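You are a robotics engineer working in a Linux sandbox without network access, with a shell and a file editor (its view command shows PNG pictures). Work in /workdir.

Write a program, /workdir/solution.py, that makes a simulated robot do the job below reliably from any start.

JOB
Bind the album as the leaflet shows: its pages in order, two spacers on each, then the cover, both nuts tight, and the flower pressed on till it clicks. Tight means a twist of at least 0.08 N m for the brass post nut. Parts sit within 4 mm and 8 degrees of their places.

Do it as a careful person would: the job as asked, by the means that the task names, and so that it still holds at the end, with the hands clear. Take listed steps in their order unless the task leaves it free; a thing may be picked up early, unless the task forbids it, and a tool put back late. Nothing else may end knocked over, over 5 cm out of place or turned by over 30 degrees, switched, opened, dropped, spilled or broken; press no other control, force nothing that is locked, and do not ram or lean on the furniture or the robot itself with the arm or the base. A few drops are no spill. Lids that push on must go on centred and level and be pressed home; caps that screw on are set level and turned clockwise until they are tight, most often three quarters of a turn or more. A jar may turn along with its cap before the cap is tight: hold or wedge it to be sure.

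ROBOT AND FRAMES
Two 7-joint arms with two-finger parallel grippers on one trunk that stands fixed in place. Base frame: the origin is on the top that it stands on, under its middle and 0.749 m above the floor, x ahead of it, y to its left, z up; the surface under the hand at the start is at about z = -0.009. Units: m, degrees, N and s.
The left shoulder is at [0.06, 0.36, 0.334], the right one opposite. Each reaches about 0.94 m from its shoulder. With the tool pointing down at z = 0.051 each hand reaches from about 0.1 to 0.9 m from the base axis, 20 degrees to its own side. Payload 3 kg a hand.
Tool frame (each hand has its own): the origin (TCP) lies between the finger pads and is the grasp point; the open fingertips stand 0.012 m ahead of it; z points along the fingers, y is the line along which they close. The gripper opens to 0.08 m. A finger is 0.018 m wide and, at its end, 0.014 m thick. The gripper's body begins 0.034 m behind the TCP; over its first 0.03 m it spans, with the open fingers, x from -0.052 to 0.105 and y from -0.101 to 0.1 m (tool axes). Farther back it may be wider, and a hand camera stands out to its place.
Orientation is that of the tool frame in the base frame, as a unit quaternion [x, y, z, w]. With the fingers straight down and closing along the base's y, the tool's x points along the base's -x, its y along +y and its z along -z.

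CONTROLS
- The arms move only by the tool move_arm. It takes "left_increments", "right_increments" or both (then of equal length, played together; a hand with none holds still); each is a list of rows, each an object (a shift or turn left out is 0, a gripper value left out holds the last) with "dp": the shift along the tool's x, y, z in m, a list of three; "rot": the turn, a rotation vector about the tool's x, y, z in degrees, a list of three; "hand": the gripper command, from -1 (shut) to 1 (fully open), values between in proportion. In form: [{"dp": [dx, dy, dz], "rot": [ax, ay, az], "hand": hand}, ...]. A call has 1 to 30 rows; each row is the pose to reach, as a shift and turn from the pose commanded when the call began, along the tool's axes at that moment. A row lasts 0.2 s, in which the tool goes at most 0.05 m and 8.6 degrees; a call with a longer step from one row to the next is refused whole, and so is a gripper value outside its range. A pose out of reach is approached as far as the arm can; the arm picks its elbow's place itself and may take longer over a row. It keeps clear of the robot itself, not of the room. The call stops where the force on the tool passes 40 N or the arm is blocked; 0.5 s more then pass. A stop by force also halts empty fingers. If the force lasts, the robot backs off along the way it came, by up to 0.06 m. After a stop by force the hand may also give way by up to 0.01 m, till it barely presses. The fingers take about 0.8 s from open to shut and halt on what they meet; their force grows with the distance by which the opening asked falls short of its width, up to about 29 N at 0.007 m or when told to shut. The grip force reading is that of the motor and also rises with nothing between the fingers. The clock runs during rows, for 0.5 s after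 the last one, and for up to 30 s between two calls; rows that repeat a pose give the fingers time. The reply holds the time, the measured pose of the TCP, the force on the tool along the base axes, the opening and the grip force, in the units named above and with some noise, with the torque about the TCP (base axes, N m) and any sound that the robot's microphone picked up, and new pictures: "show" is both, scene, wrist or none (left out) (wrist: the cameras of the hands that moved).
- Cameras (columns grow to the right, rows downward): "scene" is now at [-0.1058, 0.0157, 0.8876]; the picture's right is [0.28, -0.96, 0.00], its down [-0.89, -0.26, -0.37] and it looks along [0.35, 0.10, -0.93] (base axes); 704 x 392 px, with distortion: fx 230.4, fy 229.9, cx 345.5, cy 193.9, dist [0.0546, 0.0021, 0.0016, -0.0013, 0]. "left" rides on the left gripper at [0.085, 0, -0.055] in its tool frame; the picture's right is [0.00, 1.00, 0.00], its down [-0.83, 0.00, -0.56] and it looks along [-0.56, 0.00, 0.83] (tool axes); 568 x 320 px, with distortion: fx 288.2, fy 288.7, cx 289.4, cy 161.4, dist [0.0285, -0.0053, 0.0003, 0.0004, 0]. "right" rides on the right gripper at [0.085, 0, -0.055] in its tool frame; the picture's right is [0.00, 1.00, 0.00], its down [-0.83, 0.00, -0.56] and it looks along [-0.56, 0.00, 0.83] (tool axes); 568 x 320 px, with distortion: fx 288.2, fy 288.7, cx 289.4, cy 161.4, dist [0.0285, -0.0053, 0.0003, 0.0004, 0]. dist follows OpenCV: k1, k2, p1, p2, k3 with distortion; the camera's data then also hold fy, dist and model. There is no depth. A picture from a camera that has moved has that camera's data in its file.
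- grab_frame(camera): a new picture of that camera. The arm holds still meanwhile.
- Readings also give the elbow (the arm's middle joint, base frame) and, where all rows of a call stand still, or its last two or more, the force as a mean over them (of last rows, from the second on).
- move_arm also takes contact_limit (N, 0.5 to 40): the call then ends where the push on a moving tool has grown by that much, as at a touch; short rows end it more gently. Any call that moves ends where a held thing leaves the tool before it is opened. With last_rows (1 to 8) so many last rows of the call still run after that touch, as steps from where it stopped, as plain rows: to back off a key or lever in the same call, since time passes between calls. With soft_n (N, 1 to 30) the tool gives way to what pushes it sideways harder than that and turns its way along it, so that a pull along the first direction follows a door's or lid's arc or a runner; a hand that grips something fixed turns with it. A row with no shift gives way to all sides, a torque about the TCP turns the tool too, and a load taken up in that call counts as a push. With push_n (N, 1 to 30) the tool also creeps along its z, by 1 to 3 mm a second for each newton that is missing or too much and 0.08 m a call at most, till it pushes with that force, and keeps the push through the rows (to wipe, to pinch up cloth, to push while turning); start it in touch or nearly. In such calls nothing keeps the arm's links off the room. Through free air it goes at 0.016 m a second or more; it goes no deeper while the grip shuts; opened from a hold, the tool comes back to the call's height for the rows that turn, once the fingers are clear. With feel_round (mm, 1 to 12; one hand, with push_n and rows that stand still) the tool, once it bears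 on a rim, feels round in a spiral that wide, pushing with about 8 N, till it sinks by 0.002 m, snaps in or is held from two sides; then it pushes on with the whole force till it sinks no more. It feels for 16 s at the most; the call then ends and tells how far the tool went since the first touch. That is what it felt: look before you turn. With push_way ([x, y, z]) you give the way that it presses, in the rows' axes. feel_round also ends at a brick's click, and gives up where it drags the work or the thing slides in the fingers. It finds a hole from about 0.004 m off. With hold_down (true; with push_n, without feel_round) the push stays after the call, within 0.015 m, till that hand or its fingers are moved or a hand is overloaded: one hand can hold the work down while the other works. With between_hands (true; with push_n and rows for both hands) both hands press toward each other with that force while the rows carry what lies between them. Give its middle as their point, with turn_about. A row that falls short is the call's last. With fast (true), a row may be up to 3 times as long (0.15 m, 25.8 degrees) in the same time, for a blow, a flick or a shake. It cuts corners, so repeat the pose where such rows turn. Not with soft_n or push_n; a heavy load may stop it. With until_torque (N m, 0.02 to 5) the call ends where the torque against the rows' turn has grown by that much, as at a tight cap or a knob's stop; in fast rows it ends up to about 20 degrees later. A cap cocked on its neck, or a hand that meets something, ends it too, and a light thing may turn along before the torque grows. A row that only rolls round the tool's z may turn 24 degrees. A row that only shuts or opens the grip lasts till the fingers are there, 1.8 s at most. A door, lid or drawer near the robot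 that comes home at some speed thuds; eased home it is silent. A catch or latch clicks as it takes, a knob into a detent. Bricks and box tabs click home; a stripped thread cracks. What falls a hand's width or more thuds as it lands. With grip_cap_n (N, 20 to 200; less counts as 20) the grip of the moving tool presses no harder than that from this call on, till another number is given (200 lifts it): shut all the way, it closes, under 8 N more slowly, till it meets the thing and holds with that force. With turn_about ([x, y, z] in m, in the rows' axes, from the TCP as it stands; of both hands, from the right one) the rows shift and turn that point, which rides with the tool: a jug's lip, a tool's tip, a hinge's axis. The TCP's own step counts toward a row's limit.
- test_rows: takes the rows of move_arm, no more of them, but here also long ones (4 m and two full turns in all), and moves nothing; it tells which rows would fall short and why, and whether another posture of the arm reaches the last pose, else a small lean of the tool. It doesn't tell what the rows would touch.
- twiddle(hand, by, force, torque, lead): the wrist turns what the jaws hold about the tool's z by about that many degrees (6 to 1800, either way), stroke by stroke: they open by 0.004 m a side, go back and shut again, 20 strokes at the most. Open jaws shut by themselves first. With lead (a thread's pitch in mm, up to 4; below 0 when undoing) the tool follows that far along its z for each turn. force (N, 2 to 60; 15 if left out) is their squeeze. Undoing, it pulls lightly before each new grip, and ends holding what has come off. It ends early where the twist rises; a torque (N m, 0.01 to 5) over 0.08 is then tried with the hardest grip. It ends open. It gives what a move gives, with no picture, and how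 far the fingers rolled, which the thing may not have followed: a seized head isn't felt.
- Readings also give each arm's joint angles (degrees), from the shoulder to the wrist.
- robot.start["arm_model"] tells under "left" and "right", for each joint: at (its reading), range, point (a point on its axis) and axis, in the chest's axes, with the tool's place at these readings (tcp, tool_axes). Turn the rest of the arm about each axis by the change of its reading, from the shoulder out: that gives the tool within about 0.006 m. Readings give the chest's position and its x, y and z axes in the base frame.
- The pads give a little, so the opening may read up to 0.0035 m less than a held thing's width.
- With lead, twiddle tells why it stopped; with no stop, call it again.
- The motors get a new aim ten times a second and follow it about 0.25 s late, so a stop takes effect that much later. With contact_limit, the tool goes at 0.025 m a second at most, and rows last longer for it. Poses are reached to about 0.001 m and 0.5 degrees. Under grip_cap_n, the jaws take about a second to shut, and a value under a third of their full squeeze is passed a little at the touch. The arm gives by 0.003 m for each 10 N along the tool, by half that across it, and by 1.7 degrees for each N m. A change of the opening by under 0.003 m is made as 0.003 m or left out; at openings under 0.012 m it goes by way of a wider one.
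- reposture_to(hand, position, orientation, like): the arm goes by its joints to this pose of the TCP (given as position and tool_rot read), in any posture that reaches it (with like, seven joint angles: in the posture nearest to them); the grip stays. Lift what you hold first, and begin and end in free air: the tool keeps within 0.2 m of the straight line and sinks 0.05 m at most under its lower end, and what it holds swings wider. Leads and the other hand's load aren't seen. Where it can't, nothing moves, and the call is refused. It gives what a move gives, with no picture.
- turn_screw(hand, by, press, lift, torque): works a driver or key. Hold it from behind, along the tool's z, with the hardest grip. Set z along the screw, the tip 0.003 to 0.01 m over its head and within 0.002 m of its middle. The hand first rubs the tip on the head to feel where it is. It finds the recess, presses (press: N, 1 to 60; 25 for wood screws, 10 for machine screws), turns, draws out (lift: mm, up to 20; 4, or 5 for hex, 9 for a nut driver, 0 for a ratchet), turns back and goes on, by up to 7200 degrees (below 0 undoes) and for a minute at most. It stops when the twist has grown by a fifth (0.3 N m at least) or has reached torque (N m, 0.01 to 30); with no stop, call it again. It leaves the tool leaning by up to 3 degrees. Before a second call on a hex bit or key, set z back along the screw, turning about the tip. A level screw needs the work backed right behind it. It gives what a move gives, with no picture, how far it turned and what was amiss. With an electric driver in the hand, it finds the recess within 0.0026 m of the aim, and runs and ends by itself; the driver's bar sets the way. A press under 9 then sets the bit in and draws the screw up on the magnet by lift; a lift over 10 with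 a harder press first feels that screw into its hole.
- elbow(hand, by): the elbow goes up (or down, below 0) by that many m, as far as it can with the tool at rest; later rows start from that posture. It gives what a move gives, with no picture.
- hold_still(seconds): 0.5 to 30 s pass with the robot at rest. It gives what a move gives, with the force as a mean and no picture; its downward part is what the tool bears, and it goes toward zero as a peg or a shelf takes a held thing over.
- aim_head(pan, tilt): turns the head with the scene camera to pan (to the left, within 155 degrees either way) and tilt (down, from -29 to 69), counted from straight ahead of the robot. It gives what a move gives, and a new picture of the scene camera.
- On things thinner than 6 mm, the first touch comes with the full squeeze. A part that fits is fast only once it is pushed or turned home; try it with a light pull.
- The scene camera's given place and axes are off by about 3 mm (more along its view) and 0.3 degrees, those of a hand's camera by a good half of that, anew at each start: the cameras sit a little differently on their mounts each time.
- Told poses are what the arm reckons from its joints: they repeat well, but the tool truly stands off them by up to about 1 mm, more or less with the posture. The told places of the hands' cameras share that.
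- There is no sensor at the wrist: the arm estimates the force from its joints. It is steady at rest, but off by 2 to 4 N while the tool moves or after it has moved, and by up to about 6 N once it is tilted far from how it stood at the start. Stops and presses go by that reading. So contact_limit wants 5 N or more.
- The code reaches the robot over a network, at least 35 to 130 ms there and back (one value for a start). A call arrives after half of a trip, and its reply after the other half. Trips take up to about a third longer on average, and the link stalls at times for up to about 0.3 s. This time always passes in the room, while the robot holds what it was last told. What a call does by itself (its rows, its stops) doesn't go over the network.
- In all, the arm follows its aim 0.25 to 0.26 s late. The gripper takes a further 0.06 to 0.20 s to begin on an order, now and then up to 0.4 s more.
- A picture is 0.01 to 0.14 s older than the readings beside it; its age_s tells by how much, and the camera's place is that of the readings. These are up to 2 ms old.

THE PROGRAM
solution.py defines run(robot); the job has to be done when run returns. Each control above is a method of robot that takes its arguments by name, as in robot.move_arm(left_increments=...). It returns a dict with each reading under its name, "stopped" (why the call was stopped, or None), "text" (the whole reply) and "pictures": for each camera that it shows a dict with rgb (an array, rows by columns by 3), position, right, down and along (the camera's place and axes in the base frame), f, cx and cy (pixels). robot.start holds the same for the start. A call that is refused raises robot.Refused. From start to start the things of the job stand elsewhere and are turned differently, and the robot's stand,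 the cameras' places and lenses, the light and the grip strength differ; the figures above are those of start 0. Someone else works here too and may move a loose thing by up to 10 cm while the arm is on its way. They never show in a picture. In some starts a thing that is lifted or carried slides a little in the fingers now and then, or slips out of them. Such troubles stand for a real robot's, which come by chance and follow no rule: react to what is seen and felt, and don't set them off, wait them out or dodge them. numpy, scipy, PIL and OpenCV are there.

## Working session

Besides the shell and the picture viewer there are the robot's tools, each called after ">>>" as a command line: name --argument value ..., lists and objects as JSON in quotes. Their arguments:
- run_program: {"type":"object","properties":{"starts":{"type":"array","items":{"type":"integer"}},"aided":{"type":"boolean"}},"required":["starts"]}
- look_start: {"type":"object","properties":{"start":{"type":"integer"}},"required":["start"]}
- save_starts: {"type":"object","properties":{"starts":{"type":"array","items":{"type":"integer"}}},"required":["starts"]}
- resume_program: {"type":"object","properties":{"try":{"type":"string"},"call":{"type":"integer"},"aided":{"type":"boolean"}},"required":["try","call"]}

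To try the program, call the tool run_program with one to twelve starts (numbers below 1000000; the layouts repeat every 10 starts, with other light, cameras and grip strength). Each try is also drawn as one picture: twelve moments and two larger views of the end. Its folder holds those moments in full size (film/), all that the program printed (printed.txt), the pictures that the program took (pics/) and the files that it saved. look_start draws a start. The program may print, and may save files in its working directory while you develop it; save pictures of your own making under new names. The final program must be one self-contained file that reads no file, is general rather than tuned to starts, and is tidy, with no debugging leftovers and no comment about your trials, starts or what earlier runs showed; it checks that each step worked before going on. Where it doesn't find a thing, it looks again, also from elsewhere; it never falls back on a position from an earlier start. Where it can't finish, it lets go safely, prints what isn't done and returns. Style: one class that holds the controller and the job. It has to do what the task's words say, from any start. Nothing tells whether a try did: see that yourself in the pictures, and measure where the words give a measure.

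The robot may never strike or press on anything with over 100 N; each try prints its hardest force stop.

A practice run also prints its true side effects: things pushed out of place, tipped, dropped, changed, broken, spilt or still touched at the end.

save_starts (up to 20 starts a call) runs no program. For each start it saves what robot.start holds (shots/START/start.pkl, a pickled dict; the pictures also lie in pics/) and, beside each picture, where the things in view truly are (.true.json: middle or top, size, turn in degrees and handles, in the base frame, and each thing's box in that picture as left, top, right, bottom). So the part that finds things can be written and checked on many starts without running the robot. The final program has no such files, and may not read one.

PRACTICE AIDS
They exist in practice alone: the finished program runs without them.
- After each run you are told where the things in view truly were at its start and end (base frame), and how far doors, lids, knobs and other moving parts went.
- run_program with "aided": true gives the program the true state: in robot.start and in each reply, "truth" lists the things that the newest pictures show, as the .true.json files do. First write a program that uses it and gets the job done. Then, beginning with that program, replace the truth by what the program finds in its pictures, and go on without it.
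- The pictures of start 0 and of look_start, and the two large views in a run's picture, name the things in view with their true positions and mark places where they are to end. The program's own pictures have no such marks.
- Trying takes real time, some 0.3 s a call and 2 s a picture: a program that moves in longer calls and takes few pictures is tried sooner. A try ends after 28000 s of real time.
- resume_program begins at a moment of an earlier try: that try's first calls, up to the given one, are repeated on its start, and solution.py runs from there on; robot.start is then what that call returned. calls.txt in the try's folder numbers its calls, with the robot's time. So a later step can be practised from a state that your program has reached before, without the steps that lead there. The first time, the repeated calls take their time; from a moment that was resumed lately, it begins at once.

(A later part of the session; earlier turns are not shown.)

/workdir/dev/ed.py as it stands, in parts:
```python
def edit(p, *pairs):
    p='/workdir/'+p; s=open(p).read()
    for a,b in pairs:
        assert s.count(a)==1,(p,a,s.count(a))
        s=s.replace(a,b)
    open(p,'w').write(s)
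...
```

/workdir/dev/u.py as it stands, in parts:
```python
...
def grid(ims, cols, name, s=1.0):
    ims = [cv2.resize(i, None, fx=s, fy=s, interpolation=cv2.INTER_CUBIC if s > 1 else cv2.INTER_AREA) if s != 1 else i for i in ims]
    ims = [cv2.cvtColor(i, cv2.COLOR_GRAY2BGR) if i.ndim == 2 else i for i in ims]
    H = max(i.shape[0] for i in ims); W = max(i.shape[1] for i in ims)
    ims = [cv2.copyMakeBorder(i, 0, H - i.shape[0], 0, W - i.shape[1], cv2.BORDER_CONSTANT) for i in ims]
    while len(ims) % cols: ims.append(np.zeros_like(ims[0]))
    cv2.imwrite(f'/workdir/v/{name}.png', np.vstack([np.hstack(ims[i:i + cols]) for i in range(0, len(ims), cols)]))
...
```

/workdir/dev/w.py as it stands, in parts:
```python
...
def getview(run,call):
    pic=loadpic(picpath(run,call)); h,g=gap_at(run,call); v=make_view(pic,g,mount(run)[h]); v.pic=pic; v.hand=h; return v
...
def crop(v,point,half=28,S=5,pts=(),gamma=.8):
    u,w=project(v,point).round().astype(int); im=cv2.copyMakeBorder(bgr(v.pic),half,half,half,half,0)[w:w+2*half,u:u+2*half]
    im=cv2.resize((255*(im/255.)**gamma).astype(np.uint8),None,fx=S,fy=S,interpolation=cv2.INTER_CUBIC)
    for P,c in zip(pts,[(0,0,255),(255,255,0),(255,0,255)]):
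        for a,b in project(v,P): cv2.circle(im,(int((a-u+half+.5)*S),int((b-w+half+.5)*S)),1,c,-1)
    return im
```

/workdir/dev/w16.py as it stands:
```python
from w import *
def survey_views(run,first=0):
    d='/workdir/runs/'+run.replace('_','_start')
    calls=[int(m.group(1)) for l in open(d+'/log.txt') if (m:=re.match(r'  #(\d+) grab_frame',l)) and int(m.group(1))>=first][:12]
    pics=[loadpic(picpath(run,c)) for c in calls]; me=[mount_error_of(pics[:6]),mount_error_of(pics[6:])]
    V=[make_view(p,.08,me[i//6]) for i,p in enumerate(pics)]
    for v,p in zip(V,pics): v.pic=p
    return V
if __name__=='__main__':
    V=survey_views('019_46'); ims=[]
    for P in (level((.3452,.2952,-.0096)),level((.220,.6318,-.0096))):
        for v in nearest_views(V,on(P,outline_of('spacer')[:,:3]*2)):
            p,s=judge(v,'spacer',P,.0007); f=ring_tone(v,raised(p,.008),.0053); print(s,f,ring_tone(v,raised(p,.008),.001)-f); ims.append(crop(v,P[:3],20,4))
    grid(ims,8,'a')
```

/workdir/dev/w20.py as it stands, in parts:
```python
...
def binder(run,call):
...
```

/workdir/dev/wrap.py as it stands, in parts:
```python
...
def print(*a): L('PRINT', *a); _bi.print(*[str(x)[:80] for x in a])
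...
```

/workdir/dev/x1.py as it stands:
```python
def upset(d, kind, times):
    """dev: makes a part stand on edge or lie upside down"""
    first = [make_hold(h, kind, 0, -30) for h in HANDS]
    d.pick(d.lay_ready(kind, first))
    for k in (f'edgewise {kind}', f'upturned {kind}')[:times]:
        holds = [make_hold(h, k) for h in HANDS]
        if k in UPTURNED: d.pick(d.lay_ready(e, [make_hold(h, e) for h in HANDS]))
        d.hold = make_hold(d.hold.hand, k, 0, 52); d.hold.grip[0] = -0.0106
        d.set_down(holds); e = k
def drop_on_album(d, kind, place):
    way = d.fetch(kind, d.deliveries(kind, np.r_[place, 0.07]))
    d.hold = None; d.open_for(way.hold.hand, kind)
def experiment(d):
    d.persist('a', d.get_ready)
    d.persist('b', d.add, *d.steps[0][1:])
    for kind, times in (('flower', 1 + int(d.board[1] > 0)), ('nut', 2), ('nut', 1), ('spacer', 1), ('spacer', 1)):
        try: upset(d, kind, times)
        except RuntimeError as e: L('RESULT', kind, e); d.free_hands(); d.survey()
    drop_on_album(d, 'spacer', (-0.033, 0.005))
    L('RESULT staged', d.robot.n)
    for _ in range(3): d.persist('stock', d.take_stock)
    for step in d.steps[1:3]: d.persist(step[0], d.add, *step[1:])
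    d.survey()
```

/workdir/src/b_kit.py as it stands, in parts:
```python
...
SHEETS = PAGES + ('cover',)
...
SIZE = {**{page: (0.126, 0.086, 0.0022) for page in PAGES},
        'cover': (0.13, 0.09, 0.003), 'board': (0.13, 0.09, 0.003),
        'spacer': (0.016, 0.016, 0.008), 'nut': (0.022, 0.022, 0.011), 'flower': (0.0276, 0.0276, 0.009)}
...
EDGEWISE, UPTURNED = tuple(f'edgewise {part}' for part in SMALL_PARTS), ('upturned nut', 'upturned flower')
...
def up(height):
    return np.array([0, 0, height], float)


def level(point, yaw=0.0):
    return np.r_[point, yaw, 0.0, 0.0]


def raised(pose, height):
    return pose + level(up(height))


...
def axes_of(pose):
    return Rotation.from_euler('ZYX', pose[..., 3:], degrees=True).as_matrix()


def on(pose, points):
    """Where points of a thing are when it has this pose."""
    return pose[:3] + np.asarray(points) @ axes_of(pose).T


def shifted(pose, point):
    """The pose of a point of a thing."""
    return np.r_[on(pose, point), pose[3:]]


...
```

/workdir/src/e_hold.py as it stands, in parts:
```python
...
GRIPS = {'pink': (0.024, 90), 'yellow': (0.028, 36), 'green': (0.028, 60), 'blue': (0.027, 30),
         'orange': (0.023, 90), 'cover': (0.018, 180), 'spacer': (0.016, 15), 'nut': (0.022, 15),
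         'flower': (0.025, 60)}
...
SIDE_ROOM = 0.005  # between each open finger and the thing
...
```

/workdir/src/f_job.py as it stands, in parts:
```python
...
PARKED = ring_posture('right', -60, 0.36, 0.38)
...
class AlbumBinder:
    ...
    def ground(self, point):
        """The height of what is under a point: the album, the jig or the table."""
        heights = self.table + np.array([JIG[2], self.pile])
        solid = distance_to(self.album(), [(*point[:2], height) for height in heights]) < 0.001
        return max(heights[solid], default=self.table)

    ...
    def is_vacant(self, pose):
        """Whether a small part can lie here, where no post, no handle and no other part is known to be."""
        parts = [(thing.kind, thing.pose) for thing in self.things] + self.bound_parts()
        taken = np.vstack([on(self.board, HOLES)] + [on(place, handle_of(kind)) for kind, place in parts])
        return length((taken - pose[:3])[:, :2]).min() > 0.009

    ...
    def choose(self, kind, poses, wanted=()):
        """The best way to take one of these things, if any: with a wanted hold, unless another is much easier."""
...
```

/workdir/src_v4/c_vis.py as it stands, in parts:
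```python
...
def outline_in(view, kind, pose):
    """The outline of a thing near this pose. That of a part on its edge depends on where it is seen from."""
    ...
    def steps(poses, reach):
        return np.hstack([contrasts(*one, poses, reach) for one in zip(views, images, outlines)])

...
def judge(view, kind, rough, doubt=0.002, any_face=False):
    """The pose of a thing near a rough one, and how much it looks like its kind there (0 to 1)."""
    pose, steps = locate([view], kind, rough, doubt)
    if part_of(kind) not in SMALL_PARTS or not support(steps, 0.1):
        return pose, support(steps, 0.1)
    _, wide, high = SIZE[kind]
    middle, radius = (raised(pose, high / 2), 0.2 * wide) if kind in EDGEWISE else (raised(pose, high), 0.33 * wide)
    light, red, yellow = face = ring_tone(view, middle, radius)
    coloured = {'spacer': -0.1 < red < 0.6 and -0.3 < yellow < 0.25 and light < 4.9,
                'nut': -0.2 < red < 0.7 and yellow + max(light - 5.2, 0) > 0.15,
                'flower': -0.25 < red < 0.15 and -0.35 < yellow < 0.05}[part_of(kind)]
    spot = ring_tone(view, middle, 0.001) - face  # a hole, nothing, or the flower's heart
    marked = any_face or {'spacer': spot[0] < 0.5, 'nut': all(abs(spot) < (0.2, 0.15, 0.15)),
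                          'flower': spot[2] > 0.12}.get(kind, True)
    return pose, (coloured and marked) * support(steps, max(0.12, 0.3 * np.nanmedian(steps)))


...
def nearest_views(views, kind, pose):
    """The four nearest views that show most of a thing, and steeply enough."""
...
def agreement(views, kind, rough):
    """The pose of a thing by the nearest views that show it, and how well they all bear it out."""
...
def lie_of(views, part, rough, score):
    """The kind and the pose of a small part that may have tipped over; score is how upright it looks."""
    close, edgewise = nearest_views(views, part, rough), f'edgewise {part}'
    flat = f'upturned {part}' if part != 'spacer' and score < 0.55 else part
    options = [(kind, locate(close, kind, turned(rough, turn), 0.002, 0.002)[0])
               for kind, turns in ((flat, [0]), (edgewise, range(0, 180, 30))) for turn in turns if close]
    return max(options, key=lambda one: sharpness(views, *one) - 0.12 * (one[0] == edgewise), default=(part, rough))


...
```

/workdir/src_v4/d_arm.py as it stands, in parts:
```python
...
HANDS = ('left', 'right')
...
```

```bash
cd /workdir; python - <<'E'
import sys; sys.path.insert(0,'dev')
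from ed import *
edit('src/c_vis.py',("all(abs(spot) < (0.2, 0.15, 0.15))","all(abs(spot - (0.05, 0, 0.02)) < 0.15)"),
("""    close, edgewise = nearest_views(views, part, rough), f'edgewise {part}'
    flat = f'upturned {part}' if part != 'spacer' and score < 0.55 else part
""","""    close, edgewise, upturned = nearest_views(views, part, rough), f'edgewise {part}', f'upturned {part}'
    flat = upturned if upturned in UPTURNED and agreement(views, upturned, rough)[1] > score + 0.3 else part
"""))
edit('dev/x1.py',("    drop_on_album(d, 'spacer', (-0.033, 0.005))","    drop_on_album(d, 'spacer', [(-0.033, 0.005),(-0.05,0),(-0.03,-0.03),(0.02,0.035)][int(abs(d.board[0])*1e4)%4])"))
E
./mk.sh dev dev/x1.py; cd dev; OMP_NUM_THREADS=1 timeout 560 python mock.py 1 2>&1 | tail -5
```

```text
1597 solution.py
The album is bound.
L 1 cpu 66 rep 112 spa:r(0.7) > pin:l(0.0) spa:l(0.0) spa:r(0.1) yel:l(0.0) spa:l(1.5) spa:r(0.0) gre:r(0.0) > gre:l(0.0) spa:r(0.8) spa:r/28(0.1) > spa:l(0.0) blu:r210/-15(0.1) > blu:l(0.0) spa:r/28(0.3) > spa:r(0.0) spa:r/28(0.7) > spa:r(0.0) ora:l(0.3) spa:r/38(0.7) > spa:r(0.0) spa:r/28(2.7) > spa:r(0.6) cov:l(0.0) nut:l(0.0) [ 50  18   0 139   0  23 -19] [ 50  18   0 139   0  23 -19] nut:r/38(0.1) > nut:r(0.0) [  53   12    0  150    0   19 -188] [  53   13    0  149    0   18 -188] flo:r/-25(0.6) > flo:r(0.0)
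```

>>> run_program --starts '[51,52,54,55,58,59]' --aided true

```text
start 51: the program ran to its end; ended at 1632 s after 855 calls; force stops 0; side effects: none; picture: runs/025_start51/film.png
truly, at the start (base frame, m): pink album page middle [0.557, 0.224, -0.002], turned 154.0 degrees; yellow album page middle [0.369, 0.123, -0.002], turned -73.0 degrees; green album page middle [0.463, -0.444, -0.002], turned 105.0 degrees; brown spacer middle [0.446, -0.11, -0.003], turned 9.0 degrees; brown spacer middle [0.493, -0.331, -0.003], turned -4.0 degrees; blue album page middle [0.282, 0.328, -0.002], turned -62.0 degrees; brown spacer middle [0.368, -0.482, -0.003], turned -176.0 degrees; orange album page middle [0.2, -0.021, -0.002], turned -2.0 degrees; brown spacer middle [0.37, -0.162, -0.003], turned -33.0 degrees; teal front cover middle [0.371, -0.266, -0.002], turned -116.0 degrees; brass post nut middle [0.242, -0.31, -0.002], turned 106.0 degrees; brass post nut middle [0.165, -0.1, -0.002], turned -136.0 degrees; white flower middle [0.272, -0.464, -0.003], turned -106.0 degrees; album leaflet middle [0.582, -0.094, 0.125], turned -97.0 degrees; teal back board middle [0.343, -0.066, 0.03], turned -94.0 degrees; brass corner cap middle [0.385, -0.628, -0.002], turned -94.0 degrees
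truly, at the end (base frame, m): 
Trouble with stock: the edgewise flower is no longer where it was
Trouble with stock: the upturned flower is no longer where it was
Trouble with stock: the upturned flower is no longer where it was
Trouble with stock: the upturned flower is no longer where it was
Trouble with stock: the upturned flower is no longer where it was

start 52: the program ran to its end; ended at 995 s after 571 calls; force stops 0; side effects: none; picture: runs/025_start52/film.png
truly, at the start (base frame, m): pink album page middle [0.419, 0.423, 0.005], turned -133.0 degrees; brown spacer middle [0.43, 0.162, 0.003], turned -176.0 degrees; brown spacer middle [0.427, -0.118, 0.003], turned -143.0 degrees; yellow album page middle [0.252, 0.336, 0.005], turned 9.0 degrees; brown spacer middle [0.279, 0.036, 0.003], turned 86.0 degrees; brown spacer middle [0.246, -0.062, 0.003], turned 82.0 degrees; green album page middle [0.351, -0.273, 0.005], turned 141.0 degrees; brown spacer middle [0.134, 0.038, 0.003], turned -64.0 degrees; brown spacer middle [0.258, -0.157, 0.003], turned 113.0 degrees; blue album page middle [0.256, 0.47, 0.005], turned 90.0 degrees; orange album page middle [0.11, 0.179, 0.005], turned -126.0 degrees; brown spacer middle [0.463, -0.166, 0.003], turned 27.0 degrees; teal front cover middle [0.372, -0.012, 0.005], turned -83.0 degrees; brass post nut middle [0.338, -0.129, 0.005], turned 97.0 degrees; brass post nut middle [0.222, -0.208, 0.005], turned 45.0 degrees; white flower middle [0.225, -0.267, 0.004], turned -166.0 degrees
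truly, at the end (base frame, m): pink album page middle [0.318, 0.17, 0.014], turned -89.0 degrees; brown spacer middle [0.5, 0.372, 0.003], turned 154.0 degrees; yellow album page middle [0.252, 0.336, 0.005], turned 9.0 degrees; brown spacer middle [0.344, 0.223, 0.015], turned 175.0 degrees; green album page middle [0.351, -0.273, 0.005], turned 141.0 degrees; brown spacer middle [0.354, 0.151, 0.015], turned 47.0 degrees; blue album page middle [0.256, 0.47, 0.005], turned 90.0 degrees; orange album page middle [0.11, 0.179, 0.005], turned -126.0 degrees; teal front cover middle [0.372, -0.012, 0.005], turned -83.0 degrees; brass post nut middle [0.191, -0.092, 0.005], turned -33.0 degrees; brass post nut middle [0.236, -0.156, 0.005], turned -78.0 degrees; white flower middle [0.225, -0.267, 0.004], turned -166.0 degrees; teal shadow case middle [0.343, -0.8, 0.03], turned -89.0 degrees; white glazed frame middle [0.337, -0.542, 0.005], turned -88.0 degrees; oak ink caddy middle [0.191, 0.912, 0.01], turned -89.0 degrees

start 54: the program ran to its end; ended at 1837 s after 945 calls; force stops 0; side effects: none; picture: runs/025_start54/film.png
truly, at the start (base frame, m): pink album page middle [0.521, 0.648, 0.001], turned -137.0 degrees; brown spacer middle [0.376, 0.374, 0.0], turned 11.0 degrees; green album page middle [0.537, -0.149, 0.001], turned 161.0 degrees; brown spacer middle [0.325, 0.335, 0.0], turned -78.0 degrees; orange album page middle [0.341, 0.494, 0.001], turned -88.0 degrees; teal front cover middle [0.392, 0.031, 0.001], turned -81.0 degrees; brass post nut middle [0.136, -0.179, 0.001], turned 79.0 degrees; brass post nut middle [0.184, 0.302, 0.001], turned 5.0 degrees; white flower middle [0.34, -0.249, 0.0], turned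 49.0 degrees; album leaflet middle [0.612, 0.297, 0.128], turned -87.0 degrees; teal back board middle [0.351, 0.243, 0.033], turned -90.0 degrees
truly, at the end (base frame, m): pink album page middle [0.351, 0.243, 0.01], turned -90.0 degrees; brown spacer middle [0.377, 0.295, 0.011], turned 18.0 degrees; yellow album page middle [0.201, 0.418, 0.001], turned -133.0 degrees; green album page middle [0.537, -0.149, 0.001], turned 161.0 degrees; blue album page middle [0.141, 0.68, 0.001], turned -30.0 degrees; brown spacer middle [0.324, 0.295, 0.011], turned -114.0 degrees; orange album page middle [0.341, 0.494, 0.001], turned -88.0 degrees; brown spacer middle [0.321, 0.274, 0.011], turned -158.0 degrees; teal front cover middle [0.392, 0.031, 0.001], turned -81.0 degrees; brass post nut middle [0.19, -0.159, 0.001], turned -177.0 degrees; brass post nut middle [0.127, 0.291, 0.001], turned 7.0 degrees; white flower middle [0.369, -0.156, 0.0], turned 79.0 degrees; teal shadow case middle [0.353, -0.727, 0.026], turned -90.0 degrees; white glazed frame middle [0.353, -0.469, 0.002], turned -89.0 degrees
Trouble with stock: the upturned nut slipped out of the fingers
Trouble with stock: the upturned flower is no longer where it was
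Trouble with stock: the upturned flower is no longer where it was
Trouble with stock: the upturned flower is no longer where it was
Trouble with stock: the upturned flower is no longer where it was
Trouble with stock: the upturned flower is no longer where it was
Trouble with stock: the upturned flower is no longer where it was
Trouble with stock: the upturned flower is no longer where it was
Trouble with stock: the upturned flower is no longer where it was
Trouble with the near spacer on the pink page: the spacer slipped out of the fin

start 55: the program ran to its end; ended at 1666 s after 905 calls; force stops 0; side effects: none; picture: runs/025_start55/film.png
truly, at the start (base frame, m): pink album page middle [0.451, 0.35, 0.0], turned 75.0 degrees; brown spacer middle [0.127, -0.195, -0.001], turned -159.0 degrees; brown spacer middle [0.461, -0.023, -0.001], turned 10.0 degrees; yellow album page middle [0.284, 0.134, 0.0], turned -85.0 degrees; brown spacer middle [0.1, -0.035, -0.001], turned 95.0 degrees; green album page middle [0.434, -0.38, 0.0], turned 105.0 degrees; blue album page middle [0.261, 0.414, 0.0], turned 33.0 degrees; brown spacer middle [0.178, -0.206, -0.001], turned 160.0 degrees; orange album page middle [0.419, 0.132, 0.0], turned -92.0 degrees; brown spacer middle [0.435, -0.202, -0.001], turned -30.0 degrees; teal front cover middle [0.203, -0.01, 0.0], turned 1.0 degrees; brass post nut middle [0.373, -0.277, 0.0], turned 84.0 degrees; white flower middle [0.391, -0.23, -0.001], turned -155.0 degrees; album leaflet middle [0.599, -0.077, 0.128], turned -91.0 degrees; teal back board middle [0.347, -0.047, 0.032], turned -91.0 degrees; brass corner cap middle [0.422, -0.605, 0.0], turned -91.0 degrees
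truly, at the end (base frame, m): pink album page middle [0.347, -0.046, 0.009], turned -91.0 degrees; brown spacer middle [0.127, -0.195, -0.001], turned -159.0 degrees; yellow album page middle [0.284, 0.134, 0.0], turned -85.0 degrees; brown spacer middle [0.1, -0.035, -0.001], turned 95.0 degrees; green album page middle [0.434, -0.38, 0.0], turned 105.0 degrees; brown spacer middle [0.168, -0.405, -0.001], turned -37.0 degrees; brown spacer middle [0.325, -0.409, -0.001], turned 6.0 degrees; blue album page middle [0.261, 0.414, 0.0], turned 33.0 degrees; brown spacer middle [0.178, -0.206, -0.001], turned 160.0 degrees; orange album page middle [0.419, 0.132, 0.0], turned -92.0 degrees; teal front cover middle [0.203, -0.01, 0.0], turned 1.0 degrees; brass post nut middle [0.185, -0.106, 0.0], turned -81.0 degrees; brass post nut middle [0.555, -0.386, 0.0], turned -144.0 degrees; white flower middle [0.15, -0.138, 0.007], turned -64.0 degrees; oak ink caddy middle [0.246, 0.699, 0.006], turned -91.0 degrees; yellow ink refill middle [0.124, 0.699, 0.025], turned -91.0 degrees
Trouble with b: the pink slipped out of the fingers
Trouble with stock: the edgewise nut slipped out of the fingers
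Trouble with stock: the edgewise flower is no longer where it was
Trouble with stock: the edgewise flower is no longer where it was
Trouble with stock: the edgewise flower is no longer where it was
Trouble with stock: the upturned nut slipped out of the fingers
Trouble with stock: the edgewise nut is no longer where it was
Trouble with stock: the edgewise flower is no longer where it was
Trouble with stock: the edgewise flower is no longer where it was
Trouble with the near spacer on the pink page: the spacer has slid in the finger

start 58: the program ran to its end; ended at 2728 s after 1514 calls; force stops 0; side effects: none; picture: runs/025_start58/film.png
truly, at the start (base frame, m): pink album page middle [0.482, 0.176, -0.005], turned 55.0 degrees; yellow album page middle [0.072, -0.156, -0.005], turned 3.0 degrees; brown spacer middle [0.482, -0.16, -0.006], turned -119.0 degrees; green album page middle [0.383, -0.48, -0.005], turned 155.0 degrees; blue album page middle [0.259, 0.082, -0.005], turned 1.0 degrees; orange album page middle [0.279, 0.288, -0.005], turned 153.0 degrees; brown spacer middle [0.49, -0.209, -0.006], turned 86.0 degrees; teal front cover middle [0.36, -0.328, -0.004], turned -9.0 degrees; white flower middle [0.393, -0.624, -0.005], turned -59.0 degrees; album leaflet middle [0.615, -0.165, 0.123], turned -88.0 degrees; teal back board middle [0.342, -0.152, 0.028], turned -88.0 degrees
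truly, at the end (base frame, m): pink album page middle [0.342, -0.151, 0.004], turned -88.0 degrees; yellow album page middle [0.072, -0.156, -0.005], turned 3.0 degrees; green album page middle [0.383, -0.48, -0.005], turned 155.0 degrees; blue album page middle [0.259, 0.082, -0.005], turned 1.0 degrees; orange album page middle [0.279, 0.288, -0.005], turned 153.0 degrees; teal front cover middle [0.36, -0.328, -0.004], turned -9.0 degrees; brass post nut middle [0.326, -0.616, -0.004], turned 149.0 degrees; brass post nut middle [0.539, -0.518, -0.004], turned -166.0 degrees; white flower middle [0.389, -0.613, -0.005], turned -137.0 degrees; ink caddy leaflet middle [0.417, 0.821, 0.123], turned -88.0 degrees; brass corner cap middle [0.277, -0.713, -0.004], turned -88.0 degrees; oak ink caddy middle [0.208, 0.589, 0.001], turned -88.0 degrees; brass corner cap middle [0.332, -0.711, -0.004], turned -88.0 degrees; pink ink refill middle [0.084, 0.648, 0.02], turned -93.0 degrees; yellow ink refill middle [0.087, 0.584, 0.02], turned -88.0 degrees; brass corner cap middle [0.387, -0.709, -0.004], turned -87.0 degrees
Trouble with the far spacer on the pink page: the spacer slipped out of the fing
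Trouble with the far spacer on the pink page: it is not in its place
Trouble with the far spacer on the pink page: the spacer slipped out of the fing
Trouble with the far spacer on the pink page: it is not in its place
Trouble with the far spacer on the pink page: it is not in its place
Trouble with the far spacer on the pink page: the fingers did not get the spacer
Trouble with the far spacer on the pink page: the spacer is no longer where it w
Trouble with the far spacer on the pink page: the edgewise spacer is no longer w
Trouble with the near spacer on the pink page: it is not in its place
Trouble with the near spacer on the pink page: it is not in its place
Trouble with the near spacer on the pink page: it is not in its place
Trouble with the near spacer on the pink page: it is not in its place
Trouble with the near spacer on the pink page: it is not in its place
Trouble with the near spacer on the pink page: the edgewise spacer is no longer 
Trouble with the near spacer on the pink page: the edgewise spacer is no longer

start 59: the program ran to its end; ended at 1207 s after 654 calls; force stops 0; side effects: none; picture: runs/025_start59/film.png
truly, at the start (base frame, m): pink album page middle [0.487, 0.185, 0.005], turned -21.0 degrees; brown spacer middle [0.252, 0.048, 0.003], turned 8.0 degrees; yellow album page middle [0.13, -0.061, 0.005], turned 1.0 degrees; brown spacer middle [0.178, -0.228, 0.003], turned 123.0 degrees; brown spacer middle [0.231, -0.298, 0.003], turned 153.0 degrees; green album page middle [0.549, -0.513, 0.005], turned 72.0 degrees; brown spacer middle [0.311, -0.29, 0.003], turned 136.0 degrees; brown spacer middle [0.363, -0.519, 0.003], turned 175.0 degrees; blue album page middle [0.199, 0.121, 0.005], turned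 -169.0 degrees; orange album page middle [0.368, 0.017, 0.005], turned 73.0 degrees; brown spacer middle [0.231, -0.11, 0.003], turned -74.0 degrees; brown spacer middle [0.414, -0.155, 0.003], turned 172.0 degrees; teal front cover middle [0.392, -0.357, 0.005], turned -88.0 degrees; brass post nut middle [0.276, -0.351, 0.005], turned 29.0 degrees; brass post nut middle [0.505, -0.379, 0.005], turned -111.0 degrees; album leaflet middle [0.567, -0.116, 0.132], turned -89.0 degrees
truly, at the end (base frame, m): pink album page middle [0.324, -0.175, 0.014], turned -86.0 degrees; brown spacer middle [0.252, 0.048, 0.003], turned 8.0 degrees; yellow album page middle [0.13, -0.061, 0.005], turned 1.0 degrees; brown spacer middle [0.178, -0.228, 0.003], turned 123.0 degrees; brown spacer middle [0.247, -0.265, 0.007], turned 13.0 degrees; green album page middle [0.549, -0.513, 0.005], turned 72.0 degrees; brown spacer middle [0.294, -0.125, 0.015], turned -50.0 degrees; brown spacer middle [0.345, -0.122, 0.015], turned 177.0 degrees; blue album page middle [0.199, 0.121, 0.005], turned -169.0 degrees; orange album page middle [0.368, 0.017, 0.005], turned 73.0 degrees; brown spacer middle [0.18, -0.153, 0.003], turned -104.0 degrees; brown spacer middle [0.327, -0.14, 0.015], turned 140.0 degrees; teal front cover middle [0.392, -0.357, 0.005], turned -88.0 degrees; brass post nut middle [0.24, -0.396, 0.005], turned 29.0 degrees; brass post nut middle [0.45, -0.487, 0.005], turned -65.0 degrees; white flower middle [0.319, -0.623, 0.004], turned -17.0 degrees
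Trouble with the far spacer on the pink page: the spacer has slid in the fingers
```

```bash
cd /workdir; ls runs | tail -7; ls -la solution.py src | head -12; for s in 52 59 54; do echo == $s; grep -E "^(PRINT|TIP_OVER|RESULT|PICK|SURVEY cpu|Trace|ADD)|thing (edge|upt)|thing spacer.* 0\.[0-9][0-9]$" runs/025_start$s/log.txt | sed 's/  */ /g; s/table.*//; s/ t [0-9.]* cpu.*//; s/ 0\. 0\. \]/]/' | cut -c1-110 | awk '/RESULT staged/{p=1} p' | grep -v "nut\|PICK.*flower\|PRINT.*flower\|TIP.*flower" | head -40; done
```

```text
024_start58
025_start51
025_start52
025_start54
025_start55
025_start58
025_start59
-rw-r--r-- 1 agent agent 84332 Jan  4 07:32 solution.py

src:
total 100
drwxr-xr-x  2 agent agent  4096 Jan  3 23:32 .
drwxr-xr-x 13 agent agent  4096 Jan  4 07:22 ..
-rw-r--r--  1 agent agent   390 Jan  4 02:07 a_head.py
-rw-r--r--  1 agent agent  6457 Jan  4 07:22 b_kit.py
-rw-r--r--  1 agent agent 19824 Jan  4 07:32 c_vis.py
-rw-r--r--  1 agent agent  8604 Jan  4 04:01 d_arm.py
-rw-r--r--  1 agent agent  1831 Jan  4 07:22 e_hold.py
-rw-r--r--  1 agent agent 41963 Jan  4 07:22 f_job.py
== 52
RESULT staged 272
SURVEY cpu 74.2 
 thing edgewise spacer [313.76 167.3 10.21 0.53] 0.88
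 thing spacer [352.59 149.28 10.21 0.] 0.88
SURVEY cpu 69.9 
 thing spacer [ 70.39 -14.09 -0.95 0.] 0.91
 thing edgewise spacer [313.97 167.28 10.25 0.92] 0.88
SURVEY cpu 66.3 
 thing spacer [ 69.72 -14.11 -0.9 0.] 0.93
 thing spacer [350.57 150.43 10.3 0.] 0.83
SURVEY cpu 70.2 
 thing spacer [ 70.08 -14.09 -0.9 0.] 0.86
 thing edgewise spacer [313.88 177.79 10.3 180.98] 0.85
SURVEY cpu 74.4 
 thing spacer [ 70.13 -14.16 -0.9 0.] 0.88
 thing edgewise spacer [314.02 166.63 10.3 180.17] 0.88
ADD spacer [-52. 26. 11.2] [call 489
PICK right spacer turn 0 lean 0 [286.31 -97.47 -0.9 45.] cost 0.00 [call 489
ADD spacer [-52. -26. 11.2] [call 515
PICK right spacer turn 0 lean 0 [164.18 76.72 -0.9 105.] cost 0.00 [call 515
SURVEY cpu 62.3 
 thing spacer [ 70.07 -13.84 -0.9 0.] 0.90
 thing edgewise spacer [314.3 167.88 10.3 180.52] 0.89
== 59
RESULT staged 326
SURVEY cpu 117.6 
 thing edgewise spacer [ 392.89 -546.32 -0.6 63.86] 0.98
 thing edgewise spacer [ 246.21 -265.22 -0.6 103.05] 0.98
 thing edgewise flower [ 299.42 -618.98 -0.6 212.18] 0.98
TIP_OVER edgewise spacer [call 356
PICK right edgewise spacer turn 180 lean 0 [ 392.89 -546.32 -0.6 63.86] cost 0.00 [call 356
SURVEY cpu 114.5 
 thing edgewise spacer [ 246.22 -264.88 -0.6 103.51] 0.98
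 thing edgewise flower [ 299.88 -619.11 -0.6 30.88] 0.98
SURVEY cpu 80.9 
 thing edgewise spacer [ 246.12 -264.97 -0.6 104.51] 0.98
SURVEY cpu 69.7 
 thing edgewise spacer [ 246.18 -265.07 -0.6 104.49] 0.98
SURVEY cpu 81.5 
 thing spacer [ 324.18 -142.31 10.6 0.] 0.99
 thing edgewise spacer [ 245.91 -265.19 -0.6 103.55] 0.98
ADD spacer [-52. 26. 11.2] [call 540
PICK right spacer turn 0 lean 0 [ 402.8 -553.24 -0.6 330.] cost 0.00 [call 540
PRINT Trouble with the far spacer on the pink page: the spacer has slid in the fingers
ADD spacer [-52. 26. 11.2] [call 562
PICK right spacer turn 0 lean 0 [350. 149.55 -0.6 45.] cost 0.00 [call 562
ADD spacer [-52. -26. 11.2] [call 593
PICK right spacer turn 0 lean 0 [250.69 -1.56 -0.6 75.] cost 0.00 [call 593
SURVEY cpu 78.3 
 thing edgewise spacer [ 245.88 -265.12 -0.6 104.78] 0.98
== 54
RESULT staged 289
SURVEY cpu 74.4 
 thing upturned flower [ 369.83 -156.59 -4.3 -10.2] 0.98
SURVEY cpu 80.7 
 thing upturned flower [ 369.55 -156.75 -4.21 -10.44] 0.98
SURVEY cpu 80.2 
 thing upturned flower [ 369.35 -156.93 -4.21 -10.4] 0.98
 thing spacer [321.97 274.01 6.99 0.] 0.98
SURVEY cpu 73.8 
 thing spacer [321.92 273.76 7. 0.] 0.99
 thing upturned flower [ 369.57 -156.41 -4.2 -10.54] 0.98
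SURVEY cpu 71.1 
 thing upturned flower [ 369.32 -156.76 -4.2 -10.38] 0.98
 thing spacer [321.66 274.19 7. 0.] 0.98
SURVEY cpu 77.6 
 thing spacer [321.9 274.38 7. 0.] 0.94
 thing upturned flower [ 369.52 -156.38 -4.2 -9.49] 0.92
SURVEY cpu 79.9 
 thing spacer [322.06 274.51 7. 0.] 0.94
 thing upturned flower [ 369.45 -156.58 -4.2 -8.98] 0.92
SURVEY cpu 68.5 
 thing spacer [321.62 273.53 7. 0.] 0.98
 thing upturned flower [ 368.98 -156.47 -4.2 -10.04] 0.86
 thing edgewise spacer [-116.17 -50.46 -4.2 69.65] 0.83
SURVEY cpu 68.6 
 thing spacer [321.52 273.3 7. 0.] 0.98
 thing edgewise spacer [348.42 240.01 7. -1.17] 0.91
 thing upturned flower [ 369.09 -156.62 -4.2 -10.79] 0.79
SURVEY cpu 74.9 
 thing edgewise flower [354.48 219.46 7. 97.68] 0.85
SURVEY cpu 58.6 
 thing upturned flower [ 369.86 -156.64 -4.2 -10.66] 0.80
SURVEY cpu 65.3 
 thing edgewise flower [353.84 219.65 7. 98.57] 0.85
ADD spacer [-52. 26. 11.2] [call 810
PICK left spacer turn 0 lean 0 [424.68 412.7 -4.2 0.] cost 0.00 [call 810
ADD spacer [-52. -26. 11.2] [call 835
PICK right spacer turn 0 lean 0 [287.52 -20.54 -4.2 60.] cost 0.00 [call 835
PRINT Trouble with the near spacer on the pink page: the spacer slipped out of the fingers
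ADD spacer [-52. -26. 11.2] [call 849
```

```bash
cd /workdir; for s in 51 54 55; do grep -B4 "PRINT.*\(flower\|nut\) is no longer" runs/025_start$s/log.txt | grep "fit\|grab" | sed 's/  */ /g; s/0\. 0\. *\]/]/g' | cut -c1-120 | paste - - | head -6; done; echo; grep -E "^(PRINT|TIP_OVER|RESULT|PICK|Trace|ADD)|thing (edge|upt)|thing spacer.* 0\.[0-9][0-9]$|thing spacer \[ *3[0-9][0-9]\.[0-9]* *-1[0-9][0-9]" runs/025_start58/log.txt | sed 's/  */ /g; s/table.*//; s/ t [0-9.]* cpu.*//; s/ 0\. 0\. \]/]/; s/Trouble with the//' | cut -c1-110 | awk '/RESULT staged/{p=1} p' | grep -v "nut\|flower" | head -50
```

```text
 fit edgewise flower [ 175.69 -168.69 -7.45 92.11 ] d [-0.68 1.25 0. 0.14 ] sup 1.00/0.88 vis 1.00 med 0.73	 #361 grab_frame left
 fit edgewise flower [ 176.35 -165.59 -7.45 80.31 ] d [ 0.66 3.1 0. -11.8 ] sup 0.62/0.38 vis 1.00 med 0.14	 #591 grab_frame left
 fit upturned flower [ 187.6 -165.08 -7.5 172.64 ] d [-9.46 1.32 -0. 0.34 ] sup 0.60/0.57 vis 1.00 med 0.55	 #628 grab_frame right
 fit upturned flower [ 187.72 -165.06 -7.5 172.85 ] d [-9.04 2.11 -0. -0.01 ] sup 0.63/0.57 vis 1.00 med 0.78	 #663 grab_frame left
 fit upturned flower [ 188.39 -165.61 -7.5 172.25 ] d [-7.98 0.36 -0. -0.92 ] sup 0.57/0.57 vis 1.00 med 0.52	 #706 grab_frame left
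 fit upturned flower [ 187.76 -165.39 -7.5 172.97 ] d [-8.79 0.86 -0. 0.15 ] sup 0.60/0.57 vis 1.00 med 0.55	
 fit upturned flower [ 365.31 -146.84 -4.21 105.72 ] d [-4.24 9.91 -0. -3.84 ] sup 0.70/0.60 vis 1.00 med 0.74	 #369 grab_frame left
 fit upturned flower [ 366.64 -146.56 -4.21 97.03 ] d [ 1.33 0.28 0. -8.69 ] sup 0.37/0.17 vis 1.00 med 0.04	 fit upturned flower [ 365.04 -146.99 -4.2 110.68 ] d [-4.53 9.42 0. 1.22 ] sup 0.67/0.57 vis 1.00 med 0.85
 #486 grab_frame left	 fit upturned flower [ 363.9 -147.76 -4.2 118.76 ] d [-1.13 -0.76 0. 8.08 ] sup 0.33/0.20 vis 1.00 med 0.04
 #532 grab_frame right	 fit upturned flower [ 363.56 -162.41 -4.2 228.61 ] d [-5.76 -5.65 0. -1.01 ] sup 0.57/0.57 vis 1.00 med 0.63
 fit upturned flower [ 365.12 -146.6 -4.2 106.97 ] d [-4.41 9.78 0. -3.54 ] sup 0.70/0.60 vis 1.00 med 0.85	 #577 grab_frame left
 fit upturned flower [ 364.48 -148.27 -4.2 122.2 ] d [-0.64 -1.67 0. 15.23 ] sup 0.40/0.10 vis 1.00 med 0.06	 #623 grab_frame right
 fit edgewise flower [ 146.5 -123.75 -5. -1.62 ] d [ 1.21 1.13 -0. -6.06 ] sup 0.94/0.69 vis 1.00 med 0.91	 #445 grab_frame left
 fit edgewise flower [ 146.84 -124.26 -5. -5.17 ] d [ 0.34 -0.5 0. -3.55 ] sup 0.38/0.25 vis 1.00 med 0.01	 fit edgewise flower [ 146.14 -123.53 -5. -1.63 ] d [ 0.66 0.13 -0. -5.68 ] sup 0.88/0.69 vis 1.00 med 0.87
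 #487 grab_frame left	 fit edgewise flower [ 138.98 -121.94 -5. -5.67 ] d [-7.16 1.6 0. -4.05 ] sup 0.56/0.31 vis 1.00 med 0.12
 fit edgewise flower [ 152.01 -123.07 -5. 189.17 ] d [ 6.54 1.2 -0. 5.37 ] sup 1.00/0.50 vis 1.00 med 0.41	 #531 grab_frame left
 fit edgewise flower [ 152.6 -122.32 -5. 194.77 ] d [0.59 0.76 0. 5.61 ] sup 0.56/0.44 vis 1.00 med 0.17	 #645 grab_frame left
 fit edgewise nut [ 138.83 -114.54 -4.9 3.81 ] d [-11.17 6.74 -0. 3.81 ] sup 0.37/0.03 vis 1.00 med 0.06	 fit edgewise flower [ 150.52 -138.7 -4.9 2.61 ] d [ 1.3 0.38 -0. -7.33 ] sup 0.81/0.62 vis 1.00 med 0.69

RESULT staged 221
 thing spacer [ 341.08 -103.64 1.5 0.] 0.99
 thing spacer [ 340.62 -103.85 1.5 0.] 0.98
 thing spacer [ 340.75 -103.73 1.5 0.] 0.98
 thing spacer [ 340.63 -103.72 1.51 0.] 0.97
 thing spacer [ 340.7 -103.36 1.51 0.] 0.98
ADD spacer [-52. 26. 11.2] [call 437
PICK left spacer turn 0 lean 0 [381.21 33.13 -9.69 315.] cost 0.00 [call 437
PRINT  far spacer on the pink page: the spacer slipped out of the fingers
ADD spacer [-52. 26. 11.2] [call 449
 thing spacer [ 340.92 -103.9 1.5 0.] 0.98
PICK left spacer turn 0 lean 0 [189.13 -85.13 -9.7 30.] cost 0.00 [call 483
PRINT  far spacer on the pink page: it is not in its place
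ADD spacer [-52. 26. 11.2] [call 510
 thing spacer [ 341.01 -103.62 1.5 0.] 0.98
 thing spacer [ 61.92 -159.03 -9.7 0.] 0.79
PICK right spacer turn 0 lean 0 [352.2 63.64 -9.7 180.] cost 0.10 [call 547
PRINT  far spacer on the pink page: the spacer slipped out of the fingers
ADD spacer [-52. 26. 11.2] [call 560
 thing spacer [ 341.06 -103.58 1.5 0.] 0.97
 thing spacer [ 86.28 -152.75 -9.7 0.] 0.73
PICK left spacer turn 0 lean 0 [356.77 61.76 -9.7 0.] cost 0.00 [call 601
PRINT  far spacer on the pink page: it is not in its place
ADD spacer [-52. 26. 11.2] [call 630
 thing spacer [ 341.15 -104.02 1.5 0.] 1.00
 thing edgewise spacer [648.65 469.83 -9.7 86.26] 0.83
 thing edgewise spacer [585.54 468.43 -9.7 89.49] 0.83
PICK left spacer turn 0 lean 0 [ 482.57 -160.36 -9.7 0.] cost 0.81 [call 669
PRINT  far spacer on the pink page: it is not in its place
ADD spacer [-52. 26. 11.2] [call 697
 thing spacer [ 341.2 -104.13 1.5 0.] 0.99
 thing spacer [ 381.75 -488.56 -9.7 0.] 0.97
 thing edgewise spacer [576.98 466.92 -9.7 88.35] 0.83
 thing edgewise spacer [595.39 467.28 -9.7 91.09] 0.83
PICK right spacer turn 0 lean 0 [ 381.75 -488.56 -9.7 60.] cost 1.62 [call 742
PRINT  far spacer on the pink page: the fingers did not get the spacer
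ADD spacer [-52. 26. 11.2] [call 754
 thing spacer [ 340.96 -103.62 1.5 0.] 0.96
 thing edgewise spacer [-109.05 -48.09 -9.7 71.11] 0.83
 thing spacer [ 382.76 -489.48 -9.7 0.] 0.92
PICK right spacer turn 0 lean 0 [ 382.76 -489.48 -9.7 150.] cost 0.00 [call 793
PRINT  far spacer on the pink page: the spacer is no longer where it was
ADD spacer [-52. 26. 11.2] [call 800
 thing spacer [ 340.9 -103.63 1.5 0.] 0.97
 thing edgewise spacer [ -0.38 -452.41 -9.7 89.37] 0.72
TIP_OVER edgewise spacer [call 843
PICK right edgewise spacer turn 180 lean 56 [ -0.38 -452.41 -9.7 89.37] cost 1.17 [call 843
PRINT  far spacer on the pink page: the edgewise spacer is no longer where it was
ADD spacer [-52. -26. 11.2] [call 851
PICK right spacer turn 0 lean 0 [ 490.44 -209.72 -9.7 0.] cost 1.44 [call 851
```

```bash
cd /workdir/dev; cat > w30.py <<'E'
from w import *
ims=[]
def pts(v,kind,p):
    o=outline_in(v,kind,p); q=on(p,o[:,:3]); n=o[:,3:6]@axes_of(p).T
    return q-np.outer((np.sum(n*(v.position-q),1)>0)*o[:,6],up(1))
C=[('025_51',359,'edgewise flower',(175.7,-168.7,-7.5,92)),('025_51',361,'edgewise flower',(175.7,-168.7,-7.5,92)),('025_55',443,'edgewise flower',(146.5,-123.7,-5,0)),('025_55',445,'edgewise flower',(146.5,-123.7,-5,0)),('025_55',529,'edgewise flower',(146.5,-123.7,-5,0)),('025_55',531,'edgewise flower',(146.5,-123.7,-5,0)),
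('025_51',591,'upturned flower',(197,-166.4,-7.5,172.3)),('025_51',628,'upturned flower',(197,-166.4,-7.5,172.3)),('025_54',367,'upturned flower',(369.5,-156.7,-4.2,109.6)),('025_54',369,'upturned flower',(369.5,-156.7,-4.2,109.6))]
if __name__=='__main__':
  for run,call,kind,P in C:
    v=getview(run,call); p=level(np.array(P[:3])/1000,P[3]); ims.append(crop(v,p[:3]+up(.008),50,2,[pts(v,kind,p)]))
  grid(ims,5,'a')
E
python w30.py
```

```text
(no output)
```

View /workdir/v/a.png

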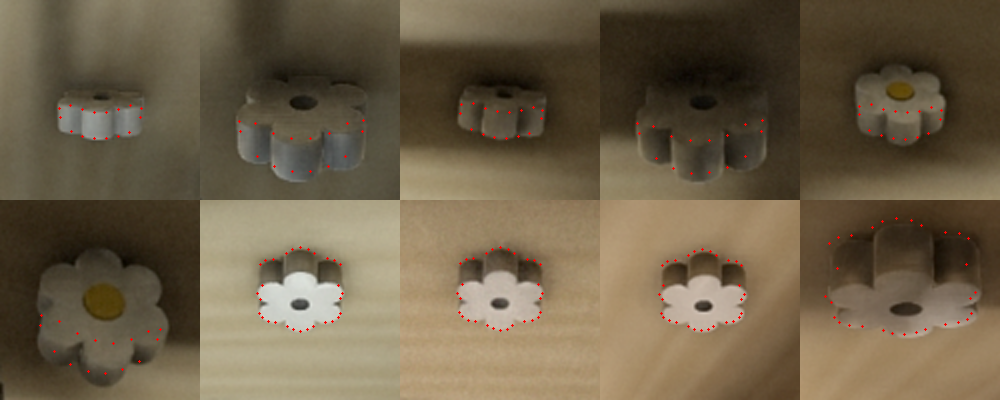

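```bash
cd /workdir/dev; cat > w31.py <<'E'
from w20 import *
GRIPS['top']=(-2*SIDE_ROOM,15)
run=sys.argv[1]; d=binder(run,0); d.things=[]; d.reading={f'{h}_joint angles':PARKED for h in HANDS}
for done in map(int,sys.argv[2:]):
    d.done=done; d.pile=max(p[2]+SIZE[k][2] for _,k,p in d.steps[:done] if k in SHEETS); print('done',done); t=time.time()
    for y in (.055,.037,.025,.012,0,-.012,-.025,-.037):
        row=''
        for x in (-.07,-.056,-.044,-.032,-.02,0):
            p=shifted(d.board,(x,y,0)); p[2]=d.ground(p)
            if not d.is_vacant(p): row+='    x'; continue
            w=d.choose('spacer',[p])
            if w: row+='%5d'%w.hold.lean
            else:
                w=d.choose('top',[raised(p,.008)]); row+='%5s'%(f'd{w.hold.lean}' if w else '-')
        print(row,flush=True)
    print(time.time()-t)
E
export OMP_NUM_THREADS=1; (python w31.py 025_58 1 5 > /tmp/a.txt 2>&1 & python w31.py 025_54 2 8 > /tmp/b.txt 2>&1; wait); paste /tmp/a.txt /tmp/b.txt
```

```text
done 1	done 2
   28   15   15    0    0    0	    0   15    0   15   15    0
   56    -    -  d15   d0   28	   56    -    -  d15   d0   28
  -25    x    x  d15   d0   28	   56    x    x d-15   46   28
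   52    -    -   15    0    0	   56    -    -   38  -15  -15
   56   d0   d0   15    0    0	   56   d0   d0   46  -15  -15
   52    -    -   15    0    0	   52    -    -   15  -15  -15
   28    x    x  d15   46   38	   56    x    x d-15   46  -25
   56    -    -  d15   d0  -25	   56    -    - d-15  d15 d-15
86.7722282409668	81.90662503242493
done 5	done 8
    0  d15  d15   28   28   28	    0  d28  d28  d28  d28  d28
   56   15   28   15    0    0	   56    0    0    0    0    0
   56    x    x   15    0    0	  d56    x    x    0    0    0
   56  -15    -   38    0    0	  d56   15    0    0    0    0
   56    0    0    0    0    0	  d56   15   15    0    0    0
   56   15  -15   15    0    0	  d56  -15   15  -15  -15    0
   56    x    x   15    0    0	  d56    x    x  -15  -15    0
   56  -15   15   15    0    0	   56   15  -15  -15  -15    0
106.98280882835388	82.60318875312805
```

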